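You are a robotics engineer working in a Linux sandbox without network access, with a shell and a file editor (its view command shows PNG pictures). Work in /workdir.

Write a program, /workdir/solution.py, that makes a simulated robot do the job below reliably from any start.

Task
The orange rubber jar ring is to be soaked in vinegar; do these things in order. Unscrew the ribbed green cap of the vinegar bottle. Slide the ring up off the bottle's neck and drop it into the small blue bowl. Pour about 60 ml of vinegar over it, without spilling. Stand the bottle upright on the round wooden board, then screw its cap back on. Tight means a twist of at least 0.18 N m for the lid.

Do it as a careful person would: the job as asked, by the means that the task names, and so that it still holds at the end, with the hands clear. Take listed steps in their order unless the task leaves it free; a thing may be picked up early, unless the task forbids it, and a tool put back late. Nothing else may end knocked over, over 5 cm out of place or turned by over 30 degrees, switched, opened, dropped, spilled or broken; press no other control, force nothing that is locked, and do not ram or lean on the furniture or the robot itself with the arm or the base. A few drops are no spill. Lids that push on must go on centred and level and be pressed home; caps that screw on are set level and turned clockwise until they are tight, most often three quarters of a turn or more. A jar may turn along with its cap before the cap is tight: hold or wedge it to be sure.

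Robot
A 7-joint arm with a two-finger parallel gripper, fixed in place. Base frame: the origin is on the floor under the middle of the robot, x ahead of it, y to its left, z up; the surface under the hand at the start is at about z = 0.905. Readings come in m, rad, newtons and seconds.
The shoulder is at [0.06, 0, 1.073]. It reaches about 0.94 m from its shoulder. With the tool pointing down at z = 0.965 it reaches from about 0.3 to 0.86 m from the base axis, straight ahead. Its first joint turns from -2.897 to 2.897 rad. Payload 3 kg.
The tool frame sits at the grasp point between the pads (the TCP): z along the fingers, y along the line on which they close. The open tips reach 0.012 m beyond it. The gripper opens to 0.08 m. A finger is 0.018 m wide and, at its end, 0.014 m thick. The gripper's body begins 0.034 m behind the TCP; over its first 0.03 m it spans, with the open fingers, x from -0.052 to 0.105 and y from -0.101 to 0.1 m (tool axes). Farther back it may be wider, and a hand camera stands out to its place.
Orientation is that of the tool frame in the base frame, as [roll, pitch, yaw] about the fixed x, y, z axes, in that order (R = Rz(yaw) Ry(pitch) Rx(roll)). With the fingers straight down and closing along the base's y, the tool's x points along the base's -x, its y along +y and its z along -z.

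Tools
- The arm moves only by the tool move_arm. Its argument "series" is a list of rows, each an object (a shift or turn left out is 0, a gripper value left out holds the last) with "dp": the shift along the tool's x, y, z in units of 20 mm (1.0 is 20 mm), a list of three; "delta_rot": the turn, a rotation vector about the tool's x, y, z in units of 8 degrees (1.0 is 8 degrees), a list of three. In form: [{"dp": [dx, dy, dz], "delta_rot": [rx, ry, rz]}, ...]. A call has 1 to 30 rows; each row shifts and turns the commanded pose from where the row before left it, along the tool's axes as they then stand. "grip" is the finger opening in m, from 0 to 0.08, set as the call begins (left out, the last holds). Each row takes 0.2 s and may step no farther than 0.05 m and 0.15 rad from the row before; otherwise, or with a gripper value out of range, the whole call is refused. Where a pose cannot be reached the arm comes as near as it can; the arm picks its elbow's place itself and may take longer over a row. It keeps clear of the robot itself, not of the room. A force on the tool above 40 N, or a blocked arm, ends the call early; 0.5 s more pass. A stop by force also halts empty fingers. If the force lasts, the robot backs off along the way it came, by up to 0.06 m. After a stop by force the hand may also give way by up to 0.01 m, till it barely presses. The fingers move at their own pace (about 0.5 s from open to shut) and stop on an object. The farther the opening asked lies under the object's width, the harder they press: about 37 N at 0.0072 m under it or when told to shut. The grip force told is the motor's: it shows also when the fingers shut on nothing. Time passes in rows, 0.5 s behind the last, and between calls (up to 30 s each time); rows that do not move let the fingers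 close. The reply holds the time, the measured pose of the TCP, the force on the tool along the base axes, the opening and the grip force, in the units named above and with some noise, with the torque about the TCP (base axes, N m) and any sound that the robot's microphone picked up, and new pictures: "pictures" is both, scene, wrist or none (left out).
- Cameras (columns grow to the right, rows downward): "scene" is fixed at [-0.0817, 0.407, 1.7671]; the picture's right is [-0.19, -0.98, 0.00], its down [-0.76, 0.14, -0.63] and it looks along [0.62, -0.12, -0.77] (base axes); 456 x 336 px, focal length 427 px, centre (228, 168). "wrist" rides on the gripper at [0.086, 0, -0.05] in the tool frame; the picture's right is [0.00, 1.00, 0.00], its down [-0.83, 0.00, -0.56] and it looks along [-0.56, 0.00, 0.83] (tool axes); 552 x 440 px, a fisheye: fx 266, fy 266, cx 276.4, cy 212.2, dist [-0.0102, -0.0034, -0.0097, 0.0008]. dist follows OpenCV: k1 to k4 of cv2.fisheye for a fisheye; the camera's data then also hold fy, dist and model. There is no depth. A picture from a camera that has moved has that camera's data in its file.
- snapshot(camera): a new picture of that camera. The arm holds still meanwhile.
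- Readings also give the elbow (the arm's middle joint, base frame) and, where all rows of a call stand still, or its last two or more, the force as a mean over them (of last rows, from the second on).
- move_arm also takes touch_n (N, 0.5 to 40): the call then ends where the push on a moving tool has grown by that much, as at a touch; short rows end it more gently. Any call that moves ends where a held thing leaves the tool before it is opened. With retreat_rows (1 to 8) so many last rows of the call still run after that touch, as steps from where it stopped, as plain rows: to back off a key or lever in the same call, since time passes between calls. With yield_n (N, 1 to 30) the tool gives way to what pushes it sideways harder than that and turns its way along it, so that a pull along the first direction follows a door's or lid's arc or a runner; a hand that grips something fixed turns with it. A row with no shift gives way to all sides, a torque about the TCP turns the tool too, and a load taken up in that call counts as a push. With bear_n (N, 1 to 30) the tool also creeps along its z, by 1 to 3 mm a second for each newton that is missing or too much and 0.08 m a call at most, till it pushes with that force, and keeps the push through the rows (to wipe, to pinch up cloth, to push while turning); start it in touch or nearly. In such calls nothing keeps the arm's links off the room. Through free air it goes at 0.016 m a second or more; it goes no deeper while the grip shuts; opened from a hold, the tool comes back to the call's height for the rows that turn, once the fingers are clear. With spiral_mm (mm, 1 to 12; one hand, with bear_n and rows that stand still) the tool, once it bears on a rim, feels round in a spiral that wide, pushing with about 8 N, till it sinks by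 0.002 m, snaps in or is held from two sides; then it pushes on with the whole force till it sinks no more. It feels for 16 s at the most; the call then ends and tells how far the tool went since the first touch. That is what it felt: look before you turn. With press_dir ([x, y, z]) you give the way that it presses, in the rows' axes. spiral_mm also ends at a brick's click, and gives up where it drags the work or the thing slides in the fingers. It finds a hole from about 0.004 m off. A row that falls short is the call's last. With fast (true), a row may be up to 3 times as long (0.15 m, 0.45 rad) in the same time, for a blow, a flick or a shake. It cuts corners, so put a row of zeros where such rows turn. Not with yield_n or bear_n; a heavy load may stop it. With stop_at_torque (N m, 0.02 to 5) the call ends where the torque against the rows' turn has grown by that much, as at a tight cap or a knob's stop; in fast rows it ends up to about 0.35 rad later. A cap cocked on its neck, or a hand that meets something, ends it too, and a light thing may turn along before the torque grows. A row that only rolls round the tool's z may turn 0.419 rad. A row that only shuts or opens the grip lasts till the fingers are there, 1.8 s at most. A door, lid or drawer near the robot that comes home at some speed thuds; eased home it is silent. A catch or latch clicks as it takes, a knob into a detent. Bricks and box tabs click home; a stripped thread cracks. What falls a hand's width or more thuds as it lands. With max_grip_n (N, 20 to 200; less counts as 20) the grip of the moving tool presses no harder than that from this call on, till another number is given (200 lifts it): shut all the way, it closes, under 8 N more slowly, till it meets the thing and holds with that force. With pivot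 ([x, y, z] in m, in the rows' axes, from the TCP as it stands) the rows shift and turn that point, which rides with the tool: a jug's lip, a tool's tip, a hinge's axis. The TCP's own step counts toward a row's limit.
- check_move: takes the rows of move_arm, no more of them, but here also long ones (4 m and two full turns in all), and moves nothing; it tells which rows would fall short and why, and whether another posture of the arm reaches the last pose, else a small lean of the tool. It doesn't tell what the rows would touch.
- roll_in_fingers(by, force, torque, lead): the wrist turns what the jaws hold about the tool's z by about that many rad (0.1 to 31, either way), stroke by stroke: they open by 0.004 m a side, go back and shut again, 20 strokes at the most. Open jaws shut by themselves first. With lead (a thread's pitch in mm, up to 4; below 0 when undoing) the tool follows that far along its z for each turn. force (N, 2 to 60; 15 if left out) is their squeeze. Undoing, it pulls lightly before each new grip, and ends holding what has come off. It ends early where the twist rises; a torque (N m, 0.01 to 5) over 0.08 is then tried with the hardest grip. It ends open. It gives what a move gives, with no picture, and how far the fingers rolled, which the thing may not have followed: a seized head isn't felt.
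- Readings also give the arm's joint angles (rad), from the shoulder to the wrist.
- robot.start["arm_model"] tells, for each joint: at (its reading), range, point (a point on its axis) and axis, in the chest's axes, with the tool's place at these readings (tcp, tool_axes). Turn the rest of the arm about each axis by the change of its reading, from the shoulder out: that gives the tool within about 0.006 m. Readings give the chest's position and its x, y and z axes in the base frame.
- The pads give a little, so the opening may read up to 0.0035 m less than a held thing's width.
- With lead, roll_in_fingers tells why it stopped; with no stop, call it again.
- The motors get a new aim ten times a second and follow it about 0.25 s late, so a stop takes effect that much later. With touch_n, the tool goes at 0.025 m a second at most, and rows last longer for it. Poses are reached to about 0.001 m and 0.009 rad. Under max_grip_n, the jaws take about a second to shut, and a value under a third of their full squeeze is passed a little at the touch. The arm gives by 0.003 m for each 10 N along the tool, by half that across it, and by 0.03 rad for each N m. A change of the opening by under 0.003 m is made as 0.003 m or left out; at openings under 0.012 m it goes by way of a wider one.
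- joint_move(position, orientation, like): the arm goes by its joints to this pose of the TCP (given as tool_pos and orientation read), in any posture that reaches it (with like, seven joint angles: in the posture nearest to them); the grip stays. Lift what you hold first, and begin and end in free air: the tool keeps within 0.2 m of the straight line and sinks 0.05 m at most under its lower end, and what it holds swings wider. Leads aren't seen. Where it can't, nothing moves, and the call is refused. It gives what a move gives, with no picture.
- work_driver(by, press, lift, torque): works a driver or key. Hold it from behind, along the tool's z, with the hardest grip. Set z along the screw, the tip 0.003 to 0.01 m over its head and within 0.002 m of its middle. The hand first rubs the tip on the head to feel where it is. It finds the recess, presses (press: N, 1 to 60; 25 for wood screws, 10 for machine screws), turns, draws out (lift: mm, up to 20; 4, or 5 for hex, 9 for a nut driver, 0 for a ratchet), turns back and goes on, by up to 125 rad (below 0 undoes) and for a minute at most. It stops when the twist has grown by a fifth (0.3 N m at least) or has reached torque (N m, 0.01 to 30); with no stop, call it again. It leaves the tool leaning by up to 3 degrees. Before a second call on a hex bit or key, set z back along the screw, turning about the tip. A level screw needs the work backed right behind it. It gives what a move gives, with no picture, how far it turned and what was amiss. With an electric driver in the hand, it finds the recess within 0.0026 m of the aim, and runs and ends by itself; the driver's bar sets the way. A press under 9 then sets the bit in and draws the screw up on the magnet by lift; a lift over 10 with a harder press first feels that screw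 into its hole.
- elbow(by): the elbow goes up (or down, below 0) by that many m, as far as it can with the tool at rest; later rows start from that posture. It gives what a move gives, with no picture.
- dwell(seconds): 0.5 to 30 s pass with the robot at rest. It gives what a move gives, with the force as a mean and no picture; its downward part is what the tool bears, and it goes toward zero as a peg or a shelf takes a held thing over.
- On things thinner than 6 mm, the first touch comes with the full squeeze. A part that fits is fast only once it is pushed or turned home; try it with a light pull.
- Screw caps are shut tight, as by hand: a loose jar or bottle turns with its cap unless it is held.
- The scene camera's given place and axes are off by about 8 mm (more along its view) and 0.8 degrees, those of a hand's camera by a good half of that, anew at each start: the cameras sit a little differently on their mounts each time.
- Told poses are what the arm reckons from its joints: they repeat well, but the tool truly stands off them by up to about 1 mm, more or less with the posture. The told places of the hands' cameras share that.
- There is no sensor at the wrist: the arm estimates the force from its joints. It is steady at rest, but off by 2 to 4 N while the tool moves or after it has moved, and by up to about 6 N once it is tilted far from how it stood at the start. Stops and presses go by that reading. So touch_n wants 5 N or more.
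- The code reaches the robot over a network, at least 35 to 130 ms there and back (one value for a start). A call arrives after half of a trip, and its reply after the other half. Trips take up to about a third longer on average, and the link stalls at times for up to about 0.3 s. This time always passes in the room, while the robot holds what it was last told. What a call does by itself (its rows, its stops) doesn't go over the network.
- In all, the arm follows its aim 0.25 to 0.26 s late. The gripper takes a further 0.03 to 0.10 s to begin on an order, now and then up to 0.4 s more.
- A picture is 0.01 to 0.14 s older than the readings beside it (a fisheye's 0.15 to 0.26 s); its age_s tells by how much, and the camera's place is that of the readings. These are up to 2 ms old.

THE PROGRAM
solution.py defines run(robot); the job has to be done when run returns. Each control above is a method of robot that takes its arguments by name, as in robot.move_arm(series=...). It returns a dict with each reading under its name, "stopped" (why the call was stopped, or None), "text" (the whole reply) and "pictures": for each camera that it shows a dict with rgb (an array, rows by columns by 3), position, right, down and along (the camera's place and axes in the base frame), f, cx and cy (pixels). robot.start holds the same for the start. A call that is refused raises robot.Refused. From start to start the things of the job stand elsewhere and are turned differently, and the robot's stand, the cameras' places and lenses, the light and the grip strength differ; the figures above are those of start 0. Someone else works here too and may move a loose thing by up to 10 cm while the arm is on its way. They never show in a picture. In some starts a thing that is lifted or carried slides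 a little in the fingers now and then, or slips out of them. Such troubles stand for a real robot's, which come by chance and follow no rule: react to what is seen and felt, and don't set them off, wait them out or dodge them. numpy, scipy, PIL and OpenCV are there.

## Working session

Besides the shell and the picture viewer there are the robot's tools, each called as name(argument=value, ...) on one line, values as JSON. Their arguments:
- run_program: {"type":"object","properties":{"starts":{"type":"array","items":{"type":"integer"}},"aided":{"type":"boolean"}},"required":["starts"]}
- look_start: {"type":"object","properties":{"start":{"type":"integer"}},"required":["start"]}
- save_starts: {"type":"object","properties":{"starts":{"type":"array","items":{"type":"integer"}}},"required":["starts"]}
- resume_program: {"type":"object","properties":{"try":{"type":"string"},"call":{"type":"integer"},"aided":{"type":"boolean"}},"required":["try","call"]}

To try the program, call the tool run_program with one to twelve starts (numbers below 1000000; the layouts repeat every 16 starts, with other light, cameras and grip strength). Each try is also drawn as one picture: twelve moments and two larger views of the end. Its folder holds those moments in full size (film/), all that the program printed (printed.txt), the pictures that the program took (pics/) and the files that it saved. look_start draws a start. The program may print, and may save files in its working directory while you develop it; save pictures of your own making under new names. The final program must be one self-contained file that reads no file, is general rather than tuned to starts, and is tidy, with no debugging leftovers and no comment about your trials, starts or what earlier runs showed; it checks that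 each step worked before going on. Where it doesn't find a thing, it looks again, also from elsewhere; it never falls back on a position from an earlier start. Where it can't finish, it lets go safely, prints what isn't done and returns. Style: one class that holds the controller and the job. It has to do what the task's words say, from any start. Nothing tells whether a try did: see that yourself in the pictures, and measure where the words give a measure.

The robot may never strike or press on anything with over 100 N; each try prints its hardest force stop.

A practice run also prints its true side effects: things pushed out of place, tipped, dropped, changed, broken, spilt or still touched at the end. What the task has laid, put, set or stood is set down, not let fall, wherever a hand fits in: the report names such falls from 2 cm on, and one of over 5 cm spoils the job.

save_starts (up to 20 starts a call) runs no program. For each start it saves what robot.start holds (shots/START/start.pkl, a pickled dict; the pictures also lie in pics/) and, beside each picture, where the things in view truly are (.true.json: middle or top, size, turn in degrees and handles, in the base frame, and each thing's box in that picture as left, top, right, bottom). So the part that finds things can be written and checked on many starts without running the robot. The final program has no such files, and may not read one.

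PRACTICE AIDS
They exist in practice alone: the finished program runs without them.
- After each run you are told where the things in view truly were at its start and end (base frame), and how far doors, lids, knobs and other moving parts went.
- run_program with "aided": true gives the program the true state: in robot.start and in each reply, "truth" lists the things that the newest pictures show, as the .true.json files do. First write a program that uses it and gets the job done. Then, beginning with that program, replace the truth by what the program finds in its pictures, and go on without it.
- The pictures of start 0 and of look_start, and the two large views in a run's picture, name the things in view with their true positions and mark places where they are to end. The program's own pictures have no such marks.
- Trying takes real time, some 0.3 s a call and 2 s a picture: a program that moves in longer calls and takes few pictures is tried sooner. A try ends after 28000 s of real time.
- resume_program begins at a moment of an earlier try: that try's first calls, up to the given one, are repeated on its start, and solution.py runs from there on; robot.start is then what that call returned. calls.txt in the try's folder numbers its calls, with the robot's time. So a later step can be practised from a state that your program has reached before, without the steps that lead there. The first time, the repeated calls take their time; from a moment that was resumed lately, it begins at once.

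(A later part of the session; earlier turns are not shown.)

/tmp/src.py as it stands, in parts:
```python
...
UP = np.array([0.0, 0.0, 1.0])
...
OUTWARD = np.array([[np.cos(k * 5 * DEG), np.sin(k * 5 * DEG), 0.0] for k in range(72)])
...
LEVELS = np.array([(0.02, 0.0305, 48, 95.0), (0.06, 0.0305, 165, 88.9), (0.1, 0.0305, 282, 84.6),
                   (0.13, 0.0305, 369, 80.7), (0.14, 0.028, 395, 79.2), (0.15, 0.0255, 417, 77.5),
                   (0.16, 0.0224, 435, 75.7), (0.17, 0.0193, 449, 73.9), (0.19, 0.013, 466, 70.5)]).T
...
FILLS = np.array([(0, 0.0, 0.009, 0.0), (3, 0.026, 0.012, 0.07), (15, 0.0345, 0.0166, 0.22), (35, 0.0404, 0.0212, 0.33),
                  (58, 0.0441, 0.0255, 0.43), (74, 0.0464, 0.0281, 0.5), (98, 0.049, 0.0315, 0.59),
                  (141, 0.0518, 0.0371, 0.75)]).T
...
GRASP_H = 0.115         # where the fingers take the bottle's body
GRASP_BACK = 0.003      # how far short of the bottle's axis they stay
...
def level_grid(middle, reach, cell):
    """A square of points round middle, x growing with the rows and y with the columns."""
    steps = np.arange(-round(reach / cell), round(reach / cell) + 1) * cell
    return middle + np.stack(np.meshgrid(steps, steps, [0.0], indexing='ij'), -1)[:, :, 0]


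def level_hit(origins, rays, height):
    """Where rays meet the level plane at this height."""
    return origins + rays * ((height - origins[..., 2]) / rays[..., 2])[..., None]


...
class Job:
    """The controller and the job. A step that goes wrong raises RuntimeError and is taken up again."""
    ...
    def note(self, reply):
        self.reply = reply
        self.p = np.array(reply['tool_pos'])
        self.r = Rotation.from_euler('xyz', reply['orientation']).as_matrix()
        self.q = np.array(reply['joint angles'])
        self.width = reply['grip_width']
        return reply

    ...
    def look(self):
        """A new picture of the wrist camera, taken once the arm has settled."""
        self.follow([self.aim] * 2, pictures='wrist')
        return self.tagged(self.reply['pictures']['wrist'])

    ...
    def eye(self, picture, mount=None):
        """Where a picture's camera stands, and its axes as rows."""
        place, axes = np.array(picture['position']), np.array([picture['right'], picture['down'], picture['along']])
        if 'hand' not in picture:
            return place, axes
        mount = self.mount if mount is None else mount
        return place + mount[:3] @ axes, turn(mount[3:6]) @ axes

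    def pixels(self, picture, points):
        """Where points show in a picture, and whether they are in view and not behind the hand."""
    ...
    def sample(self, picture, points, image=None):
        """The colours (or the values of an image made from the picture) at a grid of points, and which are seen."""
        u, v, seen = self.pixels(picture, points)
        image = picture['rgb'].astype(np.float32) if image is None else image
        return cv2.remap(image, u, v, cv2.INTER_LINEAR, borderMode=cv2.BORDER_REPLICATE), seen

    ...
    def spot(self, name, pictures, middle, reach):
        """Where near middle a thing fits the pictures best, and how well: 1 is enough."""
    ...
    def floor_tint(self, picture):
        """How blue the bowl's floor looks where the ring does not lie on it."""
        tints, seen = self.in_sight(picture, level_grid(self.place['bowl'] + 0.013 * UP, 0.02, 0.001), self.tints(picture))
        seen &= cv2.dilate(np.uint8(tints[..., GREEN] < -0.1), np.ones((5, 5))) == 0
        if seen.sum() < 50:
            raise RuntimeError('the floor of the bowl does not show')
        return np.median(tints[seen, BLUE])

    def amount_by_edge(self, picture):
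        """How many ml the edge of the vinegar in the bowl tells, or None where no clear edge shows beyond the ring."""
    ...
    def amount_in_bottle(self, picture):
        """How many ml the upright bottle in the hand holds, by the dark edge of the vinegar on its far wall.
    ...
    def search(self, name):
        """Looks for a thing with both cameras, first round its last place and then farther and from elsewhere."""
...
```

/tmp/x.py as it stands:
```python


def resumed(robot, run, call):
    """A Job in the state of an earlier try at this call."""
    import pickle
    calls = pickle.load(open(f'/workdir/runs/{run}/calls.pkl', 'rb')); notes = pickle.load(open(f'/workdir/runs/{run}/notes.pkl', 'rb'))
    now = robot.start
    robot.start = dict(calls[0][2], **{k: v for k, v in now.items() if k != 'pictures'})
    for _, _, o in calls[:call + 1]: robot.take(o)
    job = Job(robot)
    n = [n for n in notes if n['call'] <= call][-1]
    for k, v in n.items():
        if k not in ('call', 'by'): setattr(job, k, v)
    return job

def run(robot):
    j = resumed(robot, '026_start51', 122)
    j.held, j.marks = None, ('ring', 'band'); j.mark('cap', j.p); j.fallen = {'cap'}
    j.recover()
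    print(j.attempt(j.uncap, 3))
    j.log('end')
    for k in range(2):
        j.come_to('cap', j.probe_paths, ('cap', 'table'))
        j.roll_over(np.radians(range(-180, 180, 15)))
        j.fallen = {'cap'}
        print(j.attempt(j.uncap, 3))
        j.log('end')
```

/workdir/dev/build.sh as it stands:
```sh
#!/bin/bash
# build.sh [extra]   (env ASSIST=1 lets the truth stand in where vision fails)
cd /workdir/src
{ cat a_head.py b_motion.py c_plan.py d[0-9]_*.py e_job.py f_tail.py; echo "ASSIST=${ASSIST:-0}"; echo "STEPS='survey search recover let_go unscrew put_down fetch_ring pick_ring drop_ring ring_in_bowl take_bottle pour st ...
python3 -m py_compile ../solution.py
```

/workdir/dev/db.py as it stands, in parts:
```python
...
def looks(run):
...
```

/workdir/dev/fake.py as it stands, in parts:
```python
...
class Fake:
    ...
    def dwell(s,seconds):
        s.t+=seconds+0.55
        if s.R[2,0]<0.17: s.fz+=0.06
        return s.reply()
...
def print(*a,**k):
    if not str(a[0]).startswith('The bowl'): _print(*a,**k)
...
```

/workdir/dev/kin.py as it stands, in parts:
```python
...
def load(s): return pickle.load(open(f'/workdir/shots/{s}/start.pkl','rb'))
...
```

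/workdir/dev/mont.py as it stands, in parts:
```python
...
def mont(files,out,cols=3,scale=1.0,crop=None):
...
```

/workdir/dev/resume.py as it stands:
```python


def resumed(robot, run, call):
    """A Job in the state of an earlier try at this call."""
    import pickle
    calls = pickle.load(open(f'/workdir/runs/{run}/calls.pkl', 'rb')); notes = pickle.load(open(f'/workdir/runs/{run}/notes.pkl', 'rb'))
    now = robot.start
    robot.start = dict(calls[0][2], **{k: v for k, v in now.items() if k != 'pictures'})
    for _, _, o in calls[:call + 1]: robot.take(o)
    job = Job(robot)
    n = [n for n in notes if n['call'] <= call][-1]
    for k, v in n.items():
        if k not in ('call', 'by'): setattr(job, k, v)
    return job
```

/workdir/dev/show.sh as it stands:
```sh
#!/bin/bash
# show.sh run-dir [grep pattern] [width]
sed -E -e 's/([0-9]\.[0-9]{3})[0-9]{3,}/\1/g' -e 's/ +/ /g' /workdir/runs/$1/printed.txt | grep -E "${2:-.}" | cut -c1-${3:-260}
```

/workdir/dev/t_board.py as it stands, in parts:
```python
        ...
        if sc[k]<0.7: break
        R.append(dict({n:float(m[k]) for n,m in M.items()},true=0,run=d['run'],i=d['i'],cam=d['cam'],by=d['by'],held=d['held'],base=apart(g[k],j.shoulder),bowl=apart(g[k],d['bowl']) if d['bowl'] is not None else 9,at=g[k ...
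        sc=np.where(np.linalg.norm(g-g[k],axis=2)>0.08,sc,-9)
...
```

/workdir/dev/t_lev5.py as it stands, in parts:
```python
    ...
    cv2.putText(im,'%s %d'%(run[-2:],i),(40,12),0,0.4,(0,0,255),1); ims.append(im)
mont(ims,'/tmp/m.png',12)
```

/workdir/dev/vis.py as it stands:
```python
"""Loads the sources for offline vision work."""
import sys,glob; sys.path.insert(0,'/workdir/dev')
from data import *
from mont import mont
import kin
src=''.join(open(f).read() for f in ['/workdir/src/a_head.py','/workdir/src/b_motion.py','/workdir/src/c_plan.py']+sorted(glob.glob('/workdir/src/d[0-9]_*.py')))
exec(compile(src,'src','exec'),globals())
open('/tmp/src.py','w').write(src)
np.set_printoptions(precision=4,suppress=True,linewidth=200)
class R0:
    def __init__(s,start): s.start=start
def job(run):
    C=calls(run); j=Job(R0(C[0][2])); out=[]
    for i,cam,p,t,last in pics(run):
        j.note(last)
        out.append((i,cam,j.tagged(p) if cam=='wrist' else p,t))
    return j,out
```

```bash
cd /workdir/dev; sed -i 's/at=g\[k\]))/at=g[k].copy()))/' t_board.py; time python3 t_board.py; cat > /tmp/a.py <<'E'
import pickle,numpy as np
R=pickle.load(open('/tmp/boardR.pkl','rb'))
T=[r for r in R if r['true'] and r['seen']>0.6]; F=[r for r in R if not r['true'] and r['score']>0.85]
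def pc(L,k): return np.percentile([r[k] for r in L],[0,2,10,50,90,98,100]).round(2)
for name,L in (('true scene',[r for r in T if r['cam']=='scene']),('true wrist survey',[r for r in T if r['cam']=='wrist' and not r['held']]),('true wrist held',[r for r in T if r['cam']=='wrist' and r['held']]),
  ('false base',[r for r in F if r['base']<0.24]),('false bowl',[r for r in F if r['base']>=0.24 and r['bowl']<0.12]),('false other',[r for r in F if r['base']>=0.24 and r['bowl']>=0.12])):
    print(name,len(L))
    for k in 'score diff blue green light rough'.split(): print('   ',k,pc(L,k) if L else '')
for r in sorted([r for r in F if r['base']>=0.24 and r['bowl']>=0.12],key=lambda r:-r['score'])[:25]: print({k:(round(v,2) if isinstance(v,float) else v) for k,v in r.items() if k not in('by','true')})
E
python3 /tmp/a.py
```

```text
true scene 184
    score [0.37 0.65 1.45 2.38 2.52 2.55 2.56]
    diff [-0.04 -0.02 -0.    0.06  0.17  0.23  0.24]
    blue [-0.12 -0.09 -0.07 -0.05  0.11  0.35  0.37]
    green [-0.04 -0.03 -0.02 -0.    0.08  0.17  0.19]
    light [-0.34 -0.27 -0.15 -0.06  0.48  0.48  0.52]
    rough [0.19 0.23 0.34 0.44 0.54 0.71 0.8 ]
true wrist survey 172
    score [0.42 1.5  1.98 2.26 2.49 2.53 2.57]
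    diff [-0.05 -0.02  0.    0.06  0.13  0.16  0.17]
    blue [-0.15 -0.1  -0.09 -0.07  0.06  0.23  0.33]
    green [-0.14 -0.04 -0.04 -0.01  0.09  0.19  0.26]
    light [-0.56 -0.29 -0.16  0.    0.41  0.66  0.72]
    rough [0.09 0.15 0.33 0.41 0.5  0.56 0.76]
true wrist held 15
    score [2.19 2.19 2.22 2.39 2.44 2.49 2.5 ]
    diff [-0.03 -0.03 -0.02  0.03  0.1   0.13  0.13]
    blue [-0.11 -0.11 -0.11 -0.06  0.01  0.05  0.06]
    green [-0.06 -0.05 -0.04 -0.02  0.07  0.09  0.09]
    light [-0.42 -0.41 -0.35 -0.03  0.52  0.56  0.57]
    rough [0.23 0.23 0.27 0.41 0.49 0.52 0.53]
false base 368
    score [0.86 0.88 0.94 1.12 1.29 1.43 1.72]
    diff [-0.18 -0.1  -0.03  0.01  0.09  0.13  0.19]
    blue [-0.03 -0.01  0.04  0.36  0.4   0.8   0.9 ]
    green [-0.07 -0.05  0.    0.17  0.2   0.71  0.82]
    light [-1.43 -1.28 -0.5   0.25  0.5   0.6   0.73]
    rough [0.   0.14 0.32 0.55 0.73 0.82 0.95]
false bowl 333
    score [0.86 0.9  1.02 1.52 1.96 2.09 2.38]
    diff [-0.09 -0.04  0.04  0.16  0.24  0.29  0.3 ]
    blue [-0.1   0.03  0.12  0.15  0.18  0.22  0.3 ]
    green [-0.02  0.07  0.08  0.1   0.13  0.18  0.54]
    light [-0.85 -0.5  -0.38 -0.17  0.08  0.2   0.51]
    rough [0.53 0.63 0.69 0.76 0.82 0.87 0.94]
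false other 616
    score [0.85 0.86 0.88 1.   1.2  1.32 1.41]
    diff [-0.23 -0.09 -0.03  0.02  0.11  0.17  0.2 ]
    blue [-0.6  -0.33 -0.07  0.07  0.36  0.42  0.96]
    green [-0.72 -0.18 -0.04  0.04  0.19  0.22  0.89]
    light [-1.87 -1.25 -0.48  0.12  0.43  0.65  0.78]
    rough [0.   0.11 0.27 0.58 0.78 0.94 0.94]
{'score': 1.41, 'seen': 0.34, 'diff': -0.02, 'blue': 0.29, 'green': 0.16, 'light': 0.39, 'rough': 0.48, 'run': '031_start58', 'i': 217, 'cam': 'scene', 'held': 'bottle', 'base': 0.46, 'bowl': 0.53, 'at': array([0.524     , 0.026     , 0.91940419])}
{'score': 1.4, 'seen': 0.28, 'diff': 0.0, 'blue': -0.11, 'green': -0.01, 'light': 0.23, 'rough': 0.34, 'run': '030_start67', 'i': 247, 'cam': 'wrist', 'held': 'bottle', 'base': 0.86, 'bowl': 0.33, 'at': array([0.294     , 0.83      , 0.92123113])}
{'score': 1.39, 'seen': 0.59, 'diff': 0.0, 'blue': 0.07, 'green': 0.03, 'light': 0.01, 'rough': 0.76, 'run': '033_start106', 'i': 0, 'cam': 'wrist', 'held': None, 'base': 0.34, 'bowl': 0.27, 'at': array([0.098     , 0.338     , 0.91861997])}
{'score': 1.35, 'seen': 0.49, 'diff': 0.12, 'blue': 0.05, 'green': 0.06, 'light': 0.32, 'rough': 0.58, 'run': '030_start67', 'i': 6, 'cam': 'wrist', 'held': None, 'base': 0.83, 'bowl': 0.21, 'at': array([0.496     , 0.706     , 0.92123113])}
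{'score': 1.35, 'seen': 0.52, 'diff': 0.12, 'blue': 0.04, 'green': 0.03, 'light': 0.12, 'rough': 0.64, 'run': '026_start51', 'i': 6, 'cam': 'wrist', 'held': None, 'base': 0.83, 'bowl': 0.21, 'at': array([0.496     , 0.704     , 0.92016853])}
{'score': 1.35, 'seen': 0.52, 'diff': 0.12, 'blue': 0.04, 'green': 0.03, 'light': 0.11, 'rough': 0.64, 'run': '031_start51', 'i': 6, 'cam': 'wrist', 'held': None, 'base': 0.83, 'bowl': 0.21, 'at': array([0.496    , 0.704    , 0.9198836])}
{'score': 1.34, 'seen': 0.47, 'diff': -0.03, 'blue': 0.03, 'green': -0.01, 'light': -0.03, 'rough': 0.64, 'run': '026_start55', 'i': 6, 'cam': 'wrist', 'held': None, 'base': 0.48, 'bowl': 0.26, 'at': array([0.444     , 0.292     , 0.91991781])}
{'score': 1.33, 'seen': 1.0, 'diff': 0.1, 'blue': 0.31, 'green': 0.13, 'light': -1.06, 'rough': 0.74, 'run': '026_start55', 'i': 182, 'cam': 'scene', 'held': 'bottle', 'base': 0.3, 'bowl': 0.37, 'at': array([0.34      , 0.118     , 0.91991781])}
{'score': 1.33, 'seen': 0.33, 'diff': 0.0, 'blue': 0.07, 'green': 0.03, 'light': 0.1, 'rough': 0.71, 'run': '030_start65', 'i': 8, 'cam': 'wrist', 'held': None, 'base': 0.24, 'bowl': 0.23, 'at': array([0.222     , 0.182     , 0.92079003])}
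{'score': 1.32, 'seen': 0.73, 'diff': 0.09, 'blue': 0.38, 'green': 0.18, 'light': 0.13, 'rough': 0.49, 'run': 'shot224', 'i': 0, 'cam': 'scene', 'held': None, 'base': 0.34, 'bowl': 0.81, 'at': array([ 0.24 , -0.288,  0.919])}
{'score': 1.32, 'seen': 0.44, 'diff': 0.0, 'blue': 0.06, 'green': 0.03, 'light': -0.06, 'rough': 0.66, 'run': '016_start38', 'i': 8, 'cam': 'wrist', 'held': None, 'base': 0.25, 'bowl': 0.34, 'at': array([0.272     , 0.136     , 0.91829061])}
{'score': 1.32, 'seen': 0.35, 'diff': 0.0, 'blue': 0.05, 'green': 0.02, 'light': -0.1, 'rough': 0.68, 'run': '033_start105', 'i': 8, 'cam': 'wrist', 'held': None, 'base': 0.24, 'bowl': 0.46, 'at': array([0.24      , 0.164     , 0.91953599])}
{'score': 1.32, 'seen': 1.0, 'diff': 0.11, 'blue': 0.31, 'green': 0.14, 'light': -1.01, 'rough': 0.73, 'run': '026_start55', 'i': 0, 'cam': 'scene', 'held': None, 'base': 0.3, 'bowl': 0.37, 'at': array([0.34      , 0.118     , 0.91991781])}
{'score': 1.31, 'seen': 0.23, 'diff': 0.04, 'blue': -0.43, 'green': -0.12, 'light': 0.03, 'rough': 0.85, 'run': '030_start71', 'i': 12, 'cam': 'wrist', 'held': None, 'base': 0.87, 'bowl': 0.33, 'at': array([0.74      , 0.548     , 0.91964195])}
{'score': 1.31, 'seen': 0.6, 'diff': 0.1, 'blue': 0.05, 'green': 0.06, 'light': 0.3, 'rough': 0.58, 'run': '016_start35', 'i': 6, 'cam': 'wrist', 'held': None, 'base': 0.83, 'bowl': 0.21, 'at': array([0.498     , 0.704     , 0.91947761])}
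{'score': 1.3, 'seen': 0.35, 'diff': 0.0, 'blue': 0.07, 'green': 0.02, 'light': -0.03, 'rough': 0.65, 'run': '026_start51', 'i': 6, 'cam': 'wrist', 'held': None, 'base': 0.37, 'bowl': 0.33, 'at': array([0.106     , 0.368     , 0.92016853])}
{'score': 1.3, 'seen': 0.42, 'diff': 0.19, 'blue': 0.41, 'green': 0.2, 'light': 0.3, 'rough': 0.23, 'run': '033_start102', 'i': 18, 'cam': 'wrist', 'held': None, 'base': 0.3, 'bowl': 0.88, 'at': array([-0.148     , -0.222     ,  0.91704057])}
{'score': 1.3, 'seen': 0.2, 'diff': 0.14, 'blue': 0.3, 'green': 0.16, 'light': 0.47, 'rough': 0.75, 'run': '033_start101', 'i': 18, 'cam': 'wrist', 'held': None, 'base': 0.77, 'bowl': 0.27, 'at': array([0.824     , 0.092     , 0.92051477])}
{'score': 1.29, 'seen': 0.65, 'diff': 0.0, 'blue': -0.03, 'green': 0.01, 'light': 0.27, 'rough': 0.54, 'run': '016_start32', 'i': 6, 'cam': 'wrist', 'held': None, 'base': 0.76, 'bowl': 0.16, 'at': array([0.428     , 0.666     , 0.91858713])}
{'score': 1.29, 'seen': 0.35, 'diff': 0.0, 'blue': 0.07, 'green': 0.02, 'light': -0.03, 'rough': 0.65, 'run': '031_start51', 'i': 6, 'cam': 'wrist', 'held': None, 'base': 0.37, 'bowl': 0.33, 'at': array([0.108    , 0.37     , 0.9198836])}
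{'score': 1.29, 'seen': 0.41, 'diff': 0.16, 'blue': 0.4, 'green': 0.2, 'light': 0.39, 'rough': 0.22, 'run': '033_start102', 'i': 2, 'cam': 'wrist', 'held': None, 'base': 0.3, 'bowl': 0.88, 'at': array([-0.148     , -0.22      ,  0.91704057])}
{'score': 1.29, 'seen': 0.34, 'diff': 0.01, 'blue': 0.12, 'green': 0.07, 'light': 0.43, 'rough': 0.44, 'run': '030_start65', 'i': 178, 'cam': 'wrist', 'held': 'bottle', 'base': 0.31, 'bowl': 0.24, 'at': array([0.038     , 0.314     , 0.92079003])}
{'score': 1.28, 'seen': 0.33, 'diff': -0.0, 'blue': 0.09, 'green': 0.03, 'light': 0.31, 'rough': 0.48, 'run': '016_start32', 'i': 18, 'cam': 'wrist', 'held': None, 'base': 0.96, 'bowl': 0.36, 'at': array([0.604     , 0.786     , 0.91858713])}
{'score': 1.28, 'seen': 0.24, 'diff': 0.1, 'blue': 0.33, 'green': 0.16, 'light': 0.33, 'rough': 0.6, 'run': '016_start34', 'i': 6, 'cam': 'wrist', 'held': None, 'base': 0.32, 'bowl': 0.83, 'at': array([-0.066     , -0.296     ,  0.91815255])}
{'score': 1.28, 'seen': 0.4, 'diff': -0.01, 'blue': 0.08, 'green': 0.03, 'light': 0.23, 'rough': 0.62, 'run': '030_start65', 'i': 6, 'cam': 'wrist', 'held': None, 'base': 0.38, 'bowl': 0.17, 'at': array([0.094     , 0.378     , 0.92079003])}
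real	2m6.974s
user	2m6.603s
sys	0m1.139s
```

```bash
cd /workdir/dev; cat > scores.py <<'E'
import sys,re,glob,collections,numpy as np
S=collections.defaultdict(list)
for pre in sys.argv[1:]:
  for f in sorted(glob.glob(f'/workdir/runs/{pre}*/printed.txt')):
    step=''; k=0
    for l in open(f):
        m=re.search(r'>> (\w+)',l)
        if m: step=m[1]; k=0
        m=re.search(r'spot (\w+) (\w+) n(\d+) reach ([\d.]+) score ([-\d.]+)',l)
        if m:
            k+=1; S[(step,m[1],m[2],m[4])].append((float(m[5]),f.split('/')[-2][:3]+'/'+f.split('/')[-2][9:]+'#%d'%k))
for k,v in S.items():
    v.sort(); print(k,len(v),'median %.2f'%np.median([a for a,_ in v]),' '.join('%.2f(%s)'%x for x in v[:4]))
E
python3 scores.py 030 031 033_start100 033_start101 033_start104 033_start106; for s in 100 101 104 106; do ./show.sh 033_start$s 'measured|bowl holds' 110; done
```

```text
('survey', 'bottle', 'SCENE', '0.600') 10 median 1.29 1.10(030/71#1) 1.14(033/101#1) 1.16(030/67#1) 1.21(033/106#1)
('survey', 'bowl', 'SCENE', '0.600') 10 median 1.65 1.04(033/101#2) 1.48(033/106#2) 1.59(030/58#2) 1.59(031/51#2)
('survey', 'board', 'SCENE', '0.600') 10 median 2.29 1.16(033/104#3) 1.19(030/65#3) 1.26(030/71#3) 1.70(031/51#3)
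('survey', 'bottle', 'w', '0.550') 10 median 1.52 1.31(033/106#4) 1.40(031/58#4) 1.42(030/58#4) 1.44(031/51#4)
('survey', 'bowl', 'w', '0.550') 10 median 1.96 1.06(030/71#5) 1.74(033/100#5) 1.85(033/106#5) 1.92(031/58#5)
('survey', 'board', 'w', '0.550') 10 median 2.37 1.17(030/65#6) 1.85(033/104#6) 1.93(030/71#6) 2.08(030/67#6)
('take_cap', 'bottle', 'w', '0.015') 30 median 1.77 1.40(030/71#3) 1.41(033/101#2) 1.50(030/71#1) 1.51(033/100#3)
('put_down', 'cap', 'w', '0.015') 10 median 1.60 1.60(030/58#1) 1.60(030/65#1) 1.60(030/67#1) 1.60(030/71#1)
('fetch_ring', 'bottle', 'w', '0.015') 30 median 1.50 1.00(033/101#2) 1.27(033/100#2) 1.28(031/51#2) 1.29(031/58#2)
('ring_in_bowl', 'bowl', 'w', '0.015') 14 median 1.86 1.84(030/65#1) 1.85(030/67#1) 1.85(031/51#1) 1.86(030/58#1)
('ring_in_bowl', 'ring', 'w', '0.025') 14 median 2.09 0.27(030/58#2) 0.28(030/58#2) 0.29(030/58#2) 0.30(030/58#2)
('drop_ring', 'bowl', 'w', '0.015') 19 median 1.68 0.27(031/51#1) 1.41(030/67#2) 1.45(031/51#4) 1.56(030/65#2)
('take_bottle', 'bottle', 'w', '0.015') 28 median 1.66 0.47(033/100#1) 1.38(033/101#1) 1.39(031/51#1) 1.40(033/106#1)
('take_bottle', 'bowl', 'w', '0.015') 28 median 1.77 1.63(033/106#4) 1.63(033/106#6) 1.68(033/101#6) 1.69(033/101#4)
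('take_bottle', 'bowl', 'SCENE', '0.130') 20 median 1.60 0.94(033/101#7) 0.95(033/101#5) 1.22(031/58#7) 1.25(031/58#5)
('stand_bottle', 'board', 'w', '0.015') 18 median 1.36 0.65(030/67#4) 0.72(033/100#4) 0.72(033/101#4) 0.75(033/106#4)
('stand_bottle', 'board', 'SCENE', '0.130') 9 median 1.12 0.64(033/101#2) 0.83(030/71#2) 1.02(031/51#2) 1.05(031/58#2)
('stand_bottle', 'bottle', 'w', '0.015') 9 median 1.65 1.40(030/71#3) 1.57(033/106#3) 1.61(033/100#3) 1.63(030/67#3)
('take_cap', 'cap', 'w', '0.015') 27 median 1.60 1.28(033/100#3) 1.45(030/71#3) 1.55(030/71#1) 1.57(030/71#2)
('seat_cap', 'bottle', 'w', '0.015') 36 median 1.65 1.43(030/67#3) 1.43(030/71#2) 1.48(030/67#1) 1.48(031/51#1)
('stand_bottle', 'board', 'w', '0.130') 6 median 0.83 0.72(033/100#5) 0.77(030/67#5) 0.78(033/101#5) 0.88(031/58#5)
('drop_ring', 'bowl', 'w', '0.130') 1 median 1.76 1.76(031/51#2)
('take_bottle', 'bottle', 'w', '0.130') 1 median 0.54 0.54(033/100#2)
('search', 'bottle', 'w', '0.150') 3 median 1.67 1.66(033/100#1) 1.67(033/100#2) 1.68(033/100#3)
('search', 'bottle', 'SCENE', '0.150') 1 median 1.57 1.57(033/100#4)
('search', 'bottle', 'w', '0.015') 3 median 1.69 1.67(033/100#5) 1.69(033/100#6) 1.69(033/100#7)
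('search', 'bowl', 'w', '0.015') 3 median 1.75 1.75(033/100#12) 1.75(033/100#8) 1.76(033/100#10)
('search', 'bowl', 'SCENE', '0.130') 2 median 1.66 1.66(033/100#11) 1.66(033/100#9)
('take_cap', 'cap', 'w', '0.130') 1 median 1.28 1.28(033/100#4)
[163] 237.1s measured 81.008 table 80.707 level 39.262 tint 31.401 edge None | p [0.4449 0.4554 1.1047] F [0.8
[174] 258.7s measured 81.938 table 81.626 level 59.771 tint 60.38 edge 43.432 | p [0.4447 0.4547 1.1054] F [0.
The bowl holds about 60 ml.
[140] 215.8s measured 80.648 table 80.72 level 49.352 tint 37.71 edge None | p [0.6782 0.003 1.1075] F [1.0, 0
[151] 237.6s measured 81.137 table 81.039 level 56.464 tint 57.381 edge 50.574 | p [0.6781 0.003 1.1068] F [0.
The bowl holds about 56 ml.
[136] 208.2s measured 83.086 table 83.105 level 35.619 tint 19.28 edge None | p [0.5878 0.332 1.1047] F [-1.5,
[147] 231.0s measured 84.239 table 84.254 level 61.251 tint 41.302 edge 44.601 | p [0.5878 0.3324 1.1051] F [-
[158] 253.6s measured 84.87 table 85.066 level 81.637 tint 62.034 edge 65.296 | p [0.5873 0.3314 1.1052] F [-0
The bowl holds about 65 ml.
[187] 250.8s measured 80.344 table 80.81 level 56.667 tint 43.827 edge None | p [0.4703 0.4656 1.1044] F [1.2,
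The bowl holds about 57 ml.
```

```bash
cd /workdir/dev; for s in 100 101 104 106; do ./show.sh 033_start$s ' level [0-9.]+ [0-9.]+ \||tipped' 60 | tr '\n' ';'; echo; done; cat > t_pour.py <<'E'
"""Montage of the level and bowl pictures of a run's pour, with the estimates drawn in."""
from db import *
import sys
Job.log=lambda *a:None
rows=[]
for run in sys.argv[1:]:
    lev,bow=[],[]
    for j,i,cam,p,T,n in looks(run):
        if cam!='wrist' or n['call']!=i or 'pour' not in n['by']+['']: continue
        im=p['rgb'][...,::-1].copy(); S=3
        if n['by'][0]=='measure':
            a=j.amount_in_bottle(p); h=np.interp(a or 0,LEVELS[2],LEVELS[0]); r=np.interp(h,LEVELS[0],LEVELS[1])
            big=cv2.resize(im,None,fx=S,fy=S,interpolation=cv2.INTER_CUBIC)
            ang=np.radians(np.arange(-70,71,10)); W=np.column_stack([np.full(len(ang),h-GRASP_H),r*np.sin(ang),GRASP_BACK+r*np.cos(ang)])
            u,v,_=j.pixels(p,j.p+W@j.r.T)
            for x,y in zip(u,v): cv2.circle(big,(int((x+.5)*S),int((y+.5)*S)),2,(0,255,0),-1)
            big=cv2.resize(big[40*S:300*S,146*S:406*S],(300,300),interpolation=cv2.INTER_AREA); cv2.putText(big,f'{run[9:]} {i} {a or 0:.0f}',(3,14),0,0.5,(0,255,255),1); lev.append(big)
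        elif j.held=='bottle' and 'take_bottle' not in n['by']:
            pl,sc=j.spot('bowl',[p],j.place['bowl'],0.015); j.place['bowl']=pl
            e=j.amount_by_edge(p); g=level_grid(pl+UP*0.025,0.06,0.0004); c,_=j.sample(p,g); c=np.uint8(np.clip(c[...,::-1],0,255)).copy()
            for am,col in ((e,(0,255,0)),(60,(0,0,255))):
                if not am: continue
                P=pl+UP*np.interp(am,FILLS[0],FILLS[2])+OUTWARD[::3]*np.interp(am,FILLS[0],FILLS[1]); eye=j.eye(p)[0]; P=level_hit(eye,P-eye,g[0,0,2])
                for q in P: cv2.circle(c,(int(round((q[1]-g[0,0,1])/0.0004)),int(round((q[0]-g[0,0,0])/0.0004))),1,col,-1)
            cv2.putText(c,f'{i} edge {e or 0:.0f}',(3,14),0,0.5,(0,255,255),1); bow.append(c[:300,:300])
    blank=np.zeros((300,300,3),np.uint8)
    rows+=(lev[-3:]+[blank]*3)[:3]+(bow[-3:]+[blank]*3)[:3]
mont(rows,'/tmp/m.png',6,1.0)
E
python3 t_pour.py 033_start100 033_start101 033_start104 033_start106
```

```text
[152] 215.5s level 145.957 0.974 | p [0.444 0.4556 1.105 ] F;[158] 230.5s tipped 81.008 80.718 | p [0.397 0.5515 1.03 ] F;[163] 237.1s level 129.946 0.977 | p [0.4449 0.4554 1.1047] ;[169] 252.1s tipped 81.938 81.921 | p [0.3974 0.5517 1.0296];[174] 258.7s level 122.874 0.94 | p [0.4447 0.4547 1.1054] F;
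[129] 193.4s level 150.499 0.859 | p [0.6777 0.0033 1.1069] ;[135] 208.8s tipped 80.648 80.603 | p [0.6889 0.1099 1.0312];[140] 215.8s level 129.843 0.908 | p [0.6782 0.003 1.1075] F;[146] 230.9s tipped 81.137 80.89 | p [0.6893 0.1097 1.0323] ;[151] 237.6s level 127.391 0.944 | p [0.6781 0.003 1.1068] F;
[125] 185.8s level 123.779 0.995 | p [0.588 0.3316 1.105 ] F;[131] 201.1s tipped 83.086 82.781 | p [0.5735 0.4378 1.03 ] ;[136] 208.2s level 111.497 0.975 | p [0.5878 0.332 1.1047] F;[142] 223.4s tipped 84.239 84.099 | p [0.5726 0.4388 1.0296];[147] 231.0s level 102.658 0.985 | p [0.5878 0.3324 1.1051] ;[153] 246.6s tipped 84.87 84.786 | p [0.5725 0.4383 1.0292] ;[158] 253.6s level 95.666 0.921 | p [0.5873 0.3314 1.1052] F;
[176] 228.9s level 153.455 0.691 | p [0.472 0.4653 1.1044] F;[182] 244.1s tipped 80.344 80.088 | p [0.4278 0.5634 1.0289];[187] 250.8s level 129.156 0.845 | p [0.4703 0.4656 1.1044] ;
```

View /tmp/m.png

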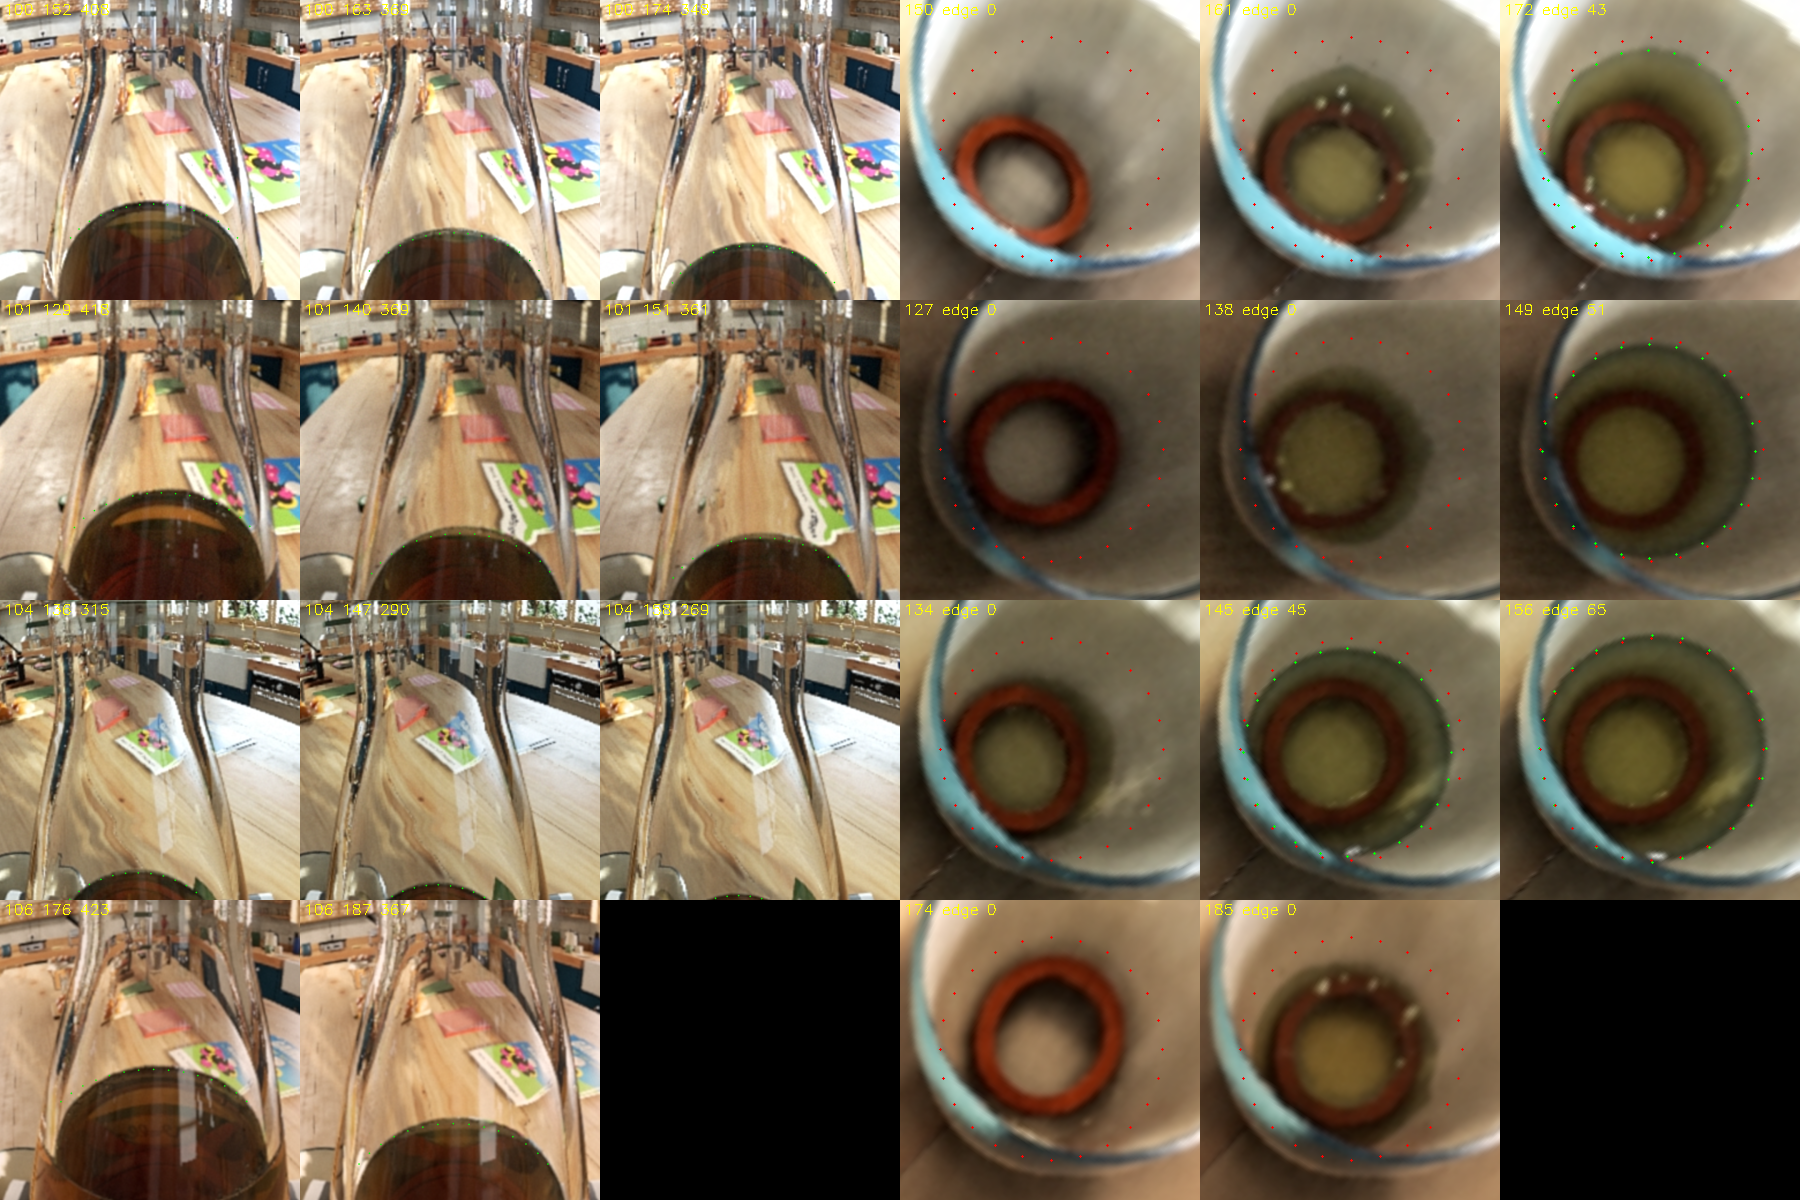

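```bash
cd /workdir/dev; for r in ../runs/03[013]_*; do r=$(basename $r); echo "== $r"; ./show.sh $r 'measured|stood| level [0-9.]+ [0-9.]+ \|' 130 | sed -E 's/\|.*//; s/^\[[0-9]+\] [0-9.]+s//' | tr '\n' ';' | sed 's/; level/\n level/g'; echo; done; head -50 t_lev6.py; ls ../runs/0{19,2}* -d
```

```text
== 030_start58
 [152] move_arm stopped in row 2: the held thing left the tool; the commanded pose is now the measured one;
== 030_start65
 level 121.5 0.922 ; measured 80.345 table 81.545 poured 0.0 tint 0.0 edge None 
 level 115.0 0.664 ; measured 82.781 table 82.378 poured 18.891 tint 13.005 edge None 
 level 104.0 0.835 ; measured 84.614 table 83.787 poured 50.859 tint 50.111 edge 51.425 
 level 102.0 0.715 ; measured 84.786 table 84.044 poured 56.672 tint 58.647 edge 58.725 ; stood [0.0007 0.0001 0.0009] ;
== 030_start67
 level 158.0 0.899 ; measured 74.76 table 75.96 poured 0.0 tint 0.0 edge None 
 level 143.0 0.879 ; measured 78.713 table 78.59 poured 30.5 tint 23.39 edge 27.929 
 level 136.5 0.869 ; measured 80.202 table 79.581 poured 47.025 tint 45.795 edge 45.165 
 level 129.0 0.82 ; measured 80.718 table 80.584 poured 68.119 tint 56.977 edge 55.747 ; stood [0. 0.0001 0.0003] ;
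== 030_start71
 level 136.5 0.935 ; measured 78.381 table 79.581 poured 0.0 tint 0.0 edge None 
 level 129.5 0.979 ; measured 80.89 table 80.52 poured 19.641 tint 10.558 edge None 
 level 117.5 0.886 ; measured 82.723 table 82.058 poured 54.516 tint 51.767 edge 48.12 
 level 114.5 0.851 ; measured 82.823 table 82.442 poured 63.234 tint 62.032 edge 58.93 ; stood [ 0.0006 -0.0002 0.0008] ;
== 031_start51
 [172] move_arm stopped in row 5: the held thing left the tool; the commanded pose is now the measured one
 level 133.982 0.978 
 level 115.642 0.986 ; measured 82.052 table 82.567 level 51.991 tint 27.068 edge None 
 level 108.771 0.618 ; measured 82.856 table 83.46 level 71.917 tint 55.865 edge 52.094 ; stood [ 0.0004 -0.0003 0.0085] ;
== 031_start58
 level 146.775 0.951 
 level 132.413 0.893 ; measured 80.946 table 80.338 level 34.632 tint 29.698 edge 34.415 
 level 116.843 0.993 ; measured 82.093 table 82.41 level 79.06 tint 52.815 edge 54.969 
 level 114.786 0.994 ; measured 82.318 table 82.678 level 85.025 tint 58.283 edge 60.756 ; stood [ 0.0003 -0.0005 0.0126] ;
== 033_start100
 level 145.957 0.974 
 level 129.946 0.977 ; measured 81.008 table 80.707 level 39.262 tint 31.401 edge None 
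 level 122.874 0.94 ; measured 81.938 table 81.626 level 59.771 tint 60.38 edge 43.432 ; stood [ 0.0003 -0. 0.0003] ;
== 033_start101
 level 150.499 0.859 
 level 129.843 0.908 ; measured 80.648 table 80.72 level 49.352 tint 37.71 edge None 
 level 127.391 0.944 ; measured 81.137 table 81.039 level 56.464 tint 57.381 edge 50.574 ; stood [0.0003 0. 0.0003] ;
== 033_start102

== 033_start104
 level 123.779 0.995 
 level 111.497 0.975 ; measured 83.086 table 83.105 level 35.619 tint 19.28 edge None 
 level 102.658 0.985 ; measured 84.239 table 84.254 level 61.251 tint 41.302 edge 44.601 
 level 95.666 0.921 ; measured 84.87 table 85.066 level 81.637 tint 62.034 edge 65.296 ; stood [-0.0008 -0.0008 0.0034] ;
== 033_start105

== 033_start106
 level 153.455 0.691 
 level 129.156 0.845 ; measured 80.344 table 80.81 level 56.667 tint 43.827 edge None ; stood [0.0003 0.0001 0.0033] ;
== 033_start107

== 033_start108

from t_lev3 import *
def score2(p,lo,span):
    t,_=j.sample(p,wall(p,span).transpose(1,0,2),j.tints(p)); a=np.arange(-span,span+1,2); t=t[abs(a)>=lo]
    blue=t[...,LIGHT]+t[...,BLUE]
    drop=np.tanh(np.maximum(shifted(blue,3)-shifted(blue,-3),0)/0.4)
    dark=np.mean([ramp(shifted(blue,-k),-0.2,-0.6) for k in range(3,30,3)],0)
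    return (drop*dark*ramp(shifted(t[...,GREEN],-5),0.3,0.15)).mean(0)
for run,i,p,tip,j.mount,j.wood,*_ in D:
    if len(sys.argv)>1 and run[:3]<sys.argv[1]: continue
    out=[]
    for lo,span in((0,40),(0,60),(24,60),(30,50)):
        s=score2(p,lo,span); k=s.argmax(); w=np.maximum(s-0.6*s[k],0)*(abs(H-H[k])<0.003); rival=np.where(abs(H-H[k])>0.0045,s,0)
        out.append('%.1f %.2f/%.2f@%3.0f'%(w@H/w.sum()*1000,s[k],rival.max(),H[rival.argmax()]*1000))
    print(run[-2:],'%3d'%i,' | '.join(out))
../runs/019_start39
../runs/020_start39
../runs/021_start35
../runs/022_start39
../runs/023_start35
../runs/024_start38
../runs/025_start38
../runs/026_start48
../runs/026_start50
../runs/026_start51
../runs/026_start54
../runs/026_start55
../runs/026_start58
../runs/027_start54
../runs/028_start54
../runs/029_start54
```

```bash
cd /workdir/dev; python3 t_pour.py 030_start65 030_start67 030_start71 031_start51 031_start58
```

```text
(no output)
```

View /tmp/m.png

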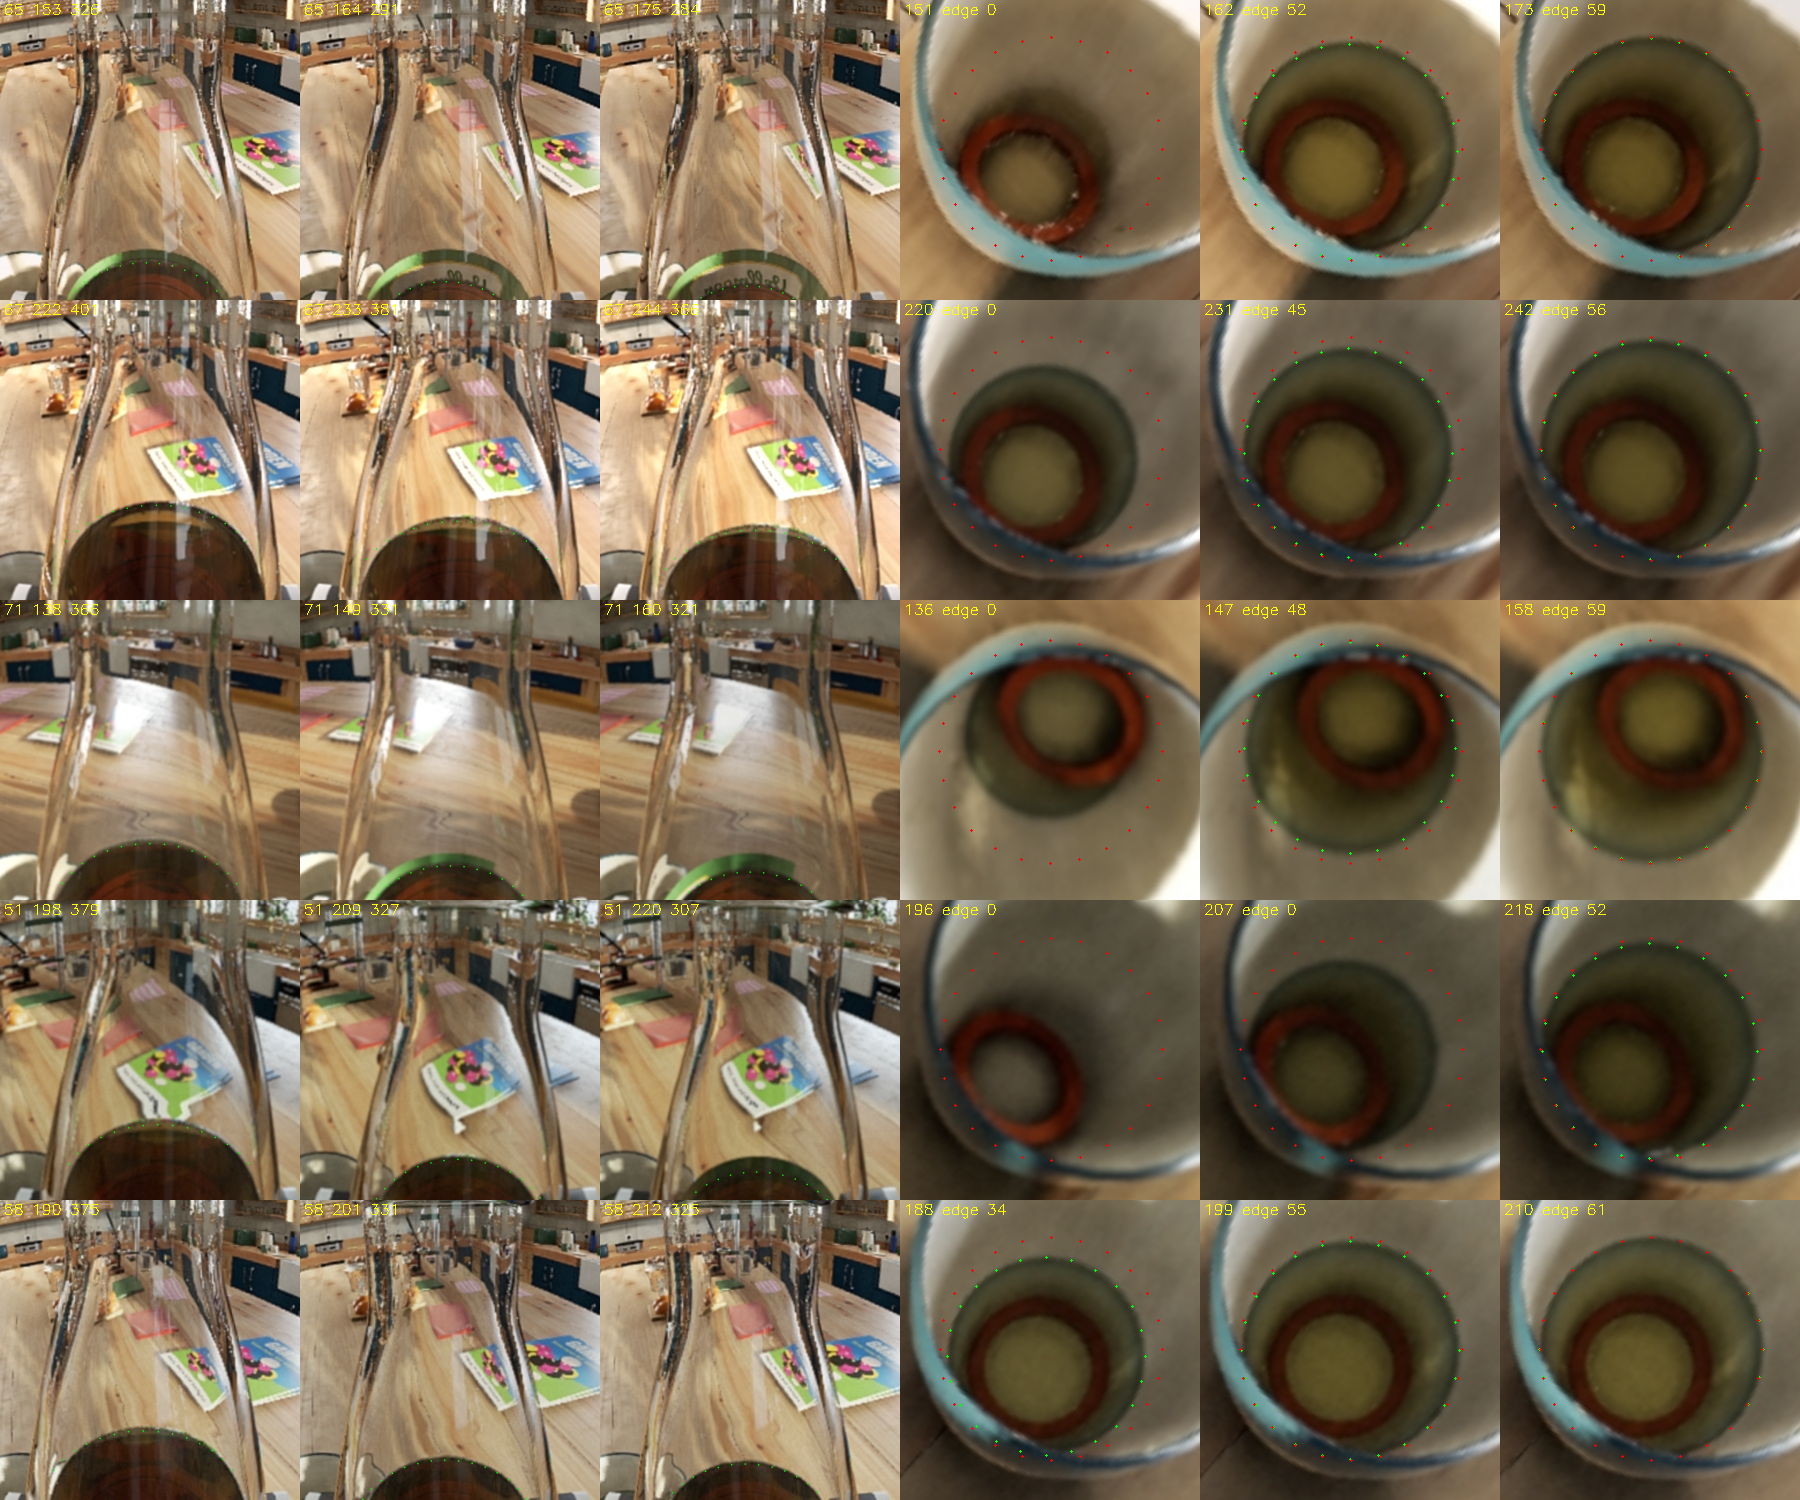

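```bash
cd /workdir; cat dev/resume.py > /tmp/x.py; cat >> /tmp/x.py <<'E'

def run(robot):
    job = resumed(robot, '033_start106', 185)
    for k in range(8):
        pic = job.look()
        job.log('wait', k, job.amount_by_edge(pic), np.interp(job.dry_tint - job.floor_tint(pic), FILLS[3], FILLS[0]))
        job.note(robot.dwell(seconds=2 + 2 * k))
E
dev/build.sh /tmp/x.py
```

```text
(no output)
```

resume_program(try="033_start106", call=185, aided=true)

```text
start 106: the program ran to its end; ended at 332 s after 16 calls; force stops 0; side effects: vinegar bottle is still touched; picture: runs/036_start106/film.png
truly, at the start (base frame, m): condiment bottle middle [0.584, 0.641, 1.021], turned -169.0 degrees; rubber jar seal middle [0.584, 0.641, 1.077], turned -169.0 degrees; small bowl middle [0.303, 0.512, 0.938], turned -8.0 degrees; round cheese board middle [0.679, 0.341, 0.912], turned 56.0 degrees
truly, at the end (base frame, m): condiment bottle middle [0.472, 0.466, 1.103], turned -133.0 degrees; small bowl middle [0.303, 0.512, 0.938], turned -8.0 degrees; round cheese board middle [0.679, 0.341, 0.912], turned 56.0 degrees; lid middle [0.445, 0.334, 0.914], turned 120.0 degrees
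916] y-172 t6
[11] 286.8s wait 5 None 39.159 | p [0.4718 0.4651 1.104 ] F [1.5, -9.1, -4.1] w 0.0646 30.9 con[0.472, 0.466, 1.103] y-133 t30 lid[0.445, 0.334, 0.914] y120 t0 rub[0.299, 0.514, 0.916] y-172 t6
[13] 300.3s wait 6 None 38.4 | p [0.4718 0.4651 1.104 ] F [1.5, -9.2, -4.0] w 0.0646 31.1 con[0.472, 0.466, 1.103] y-133 t30 lid[0.445, 0.334, 0.914] y120 t0 rub[0.299, 0.514, 0.916] y-172 t6
[15] 315.8s wait 7 None 37.845 | p [0.4718 0.4651 1.104 ] F [1.4, -9.1, -4.1] w 0.0646 31.3 con[0.472, 0.466, 1.103] y-133 t30 lid[0.445, 0.334, 0.914] y120 t0 rub[0.299, 0.514, 0.916] y-172 t6
cpu 1
```

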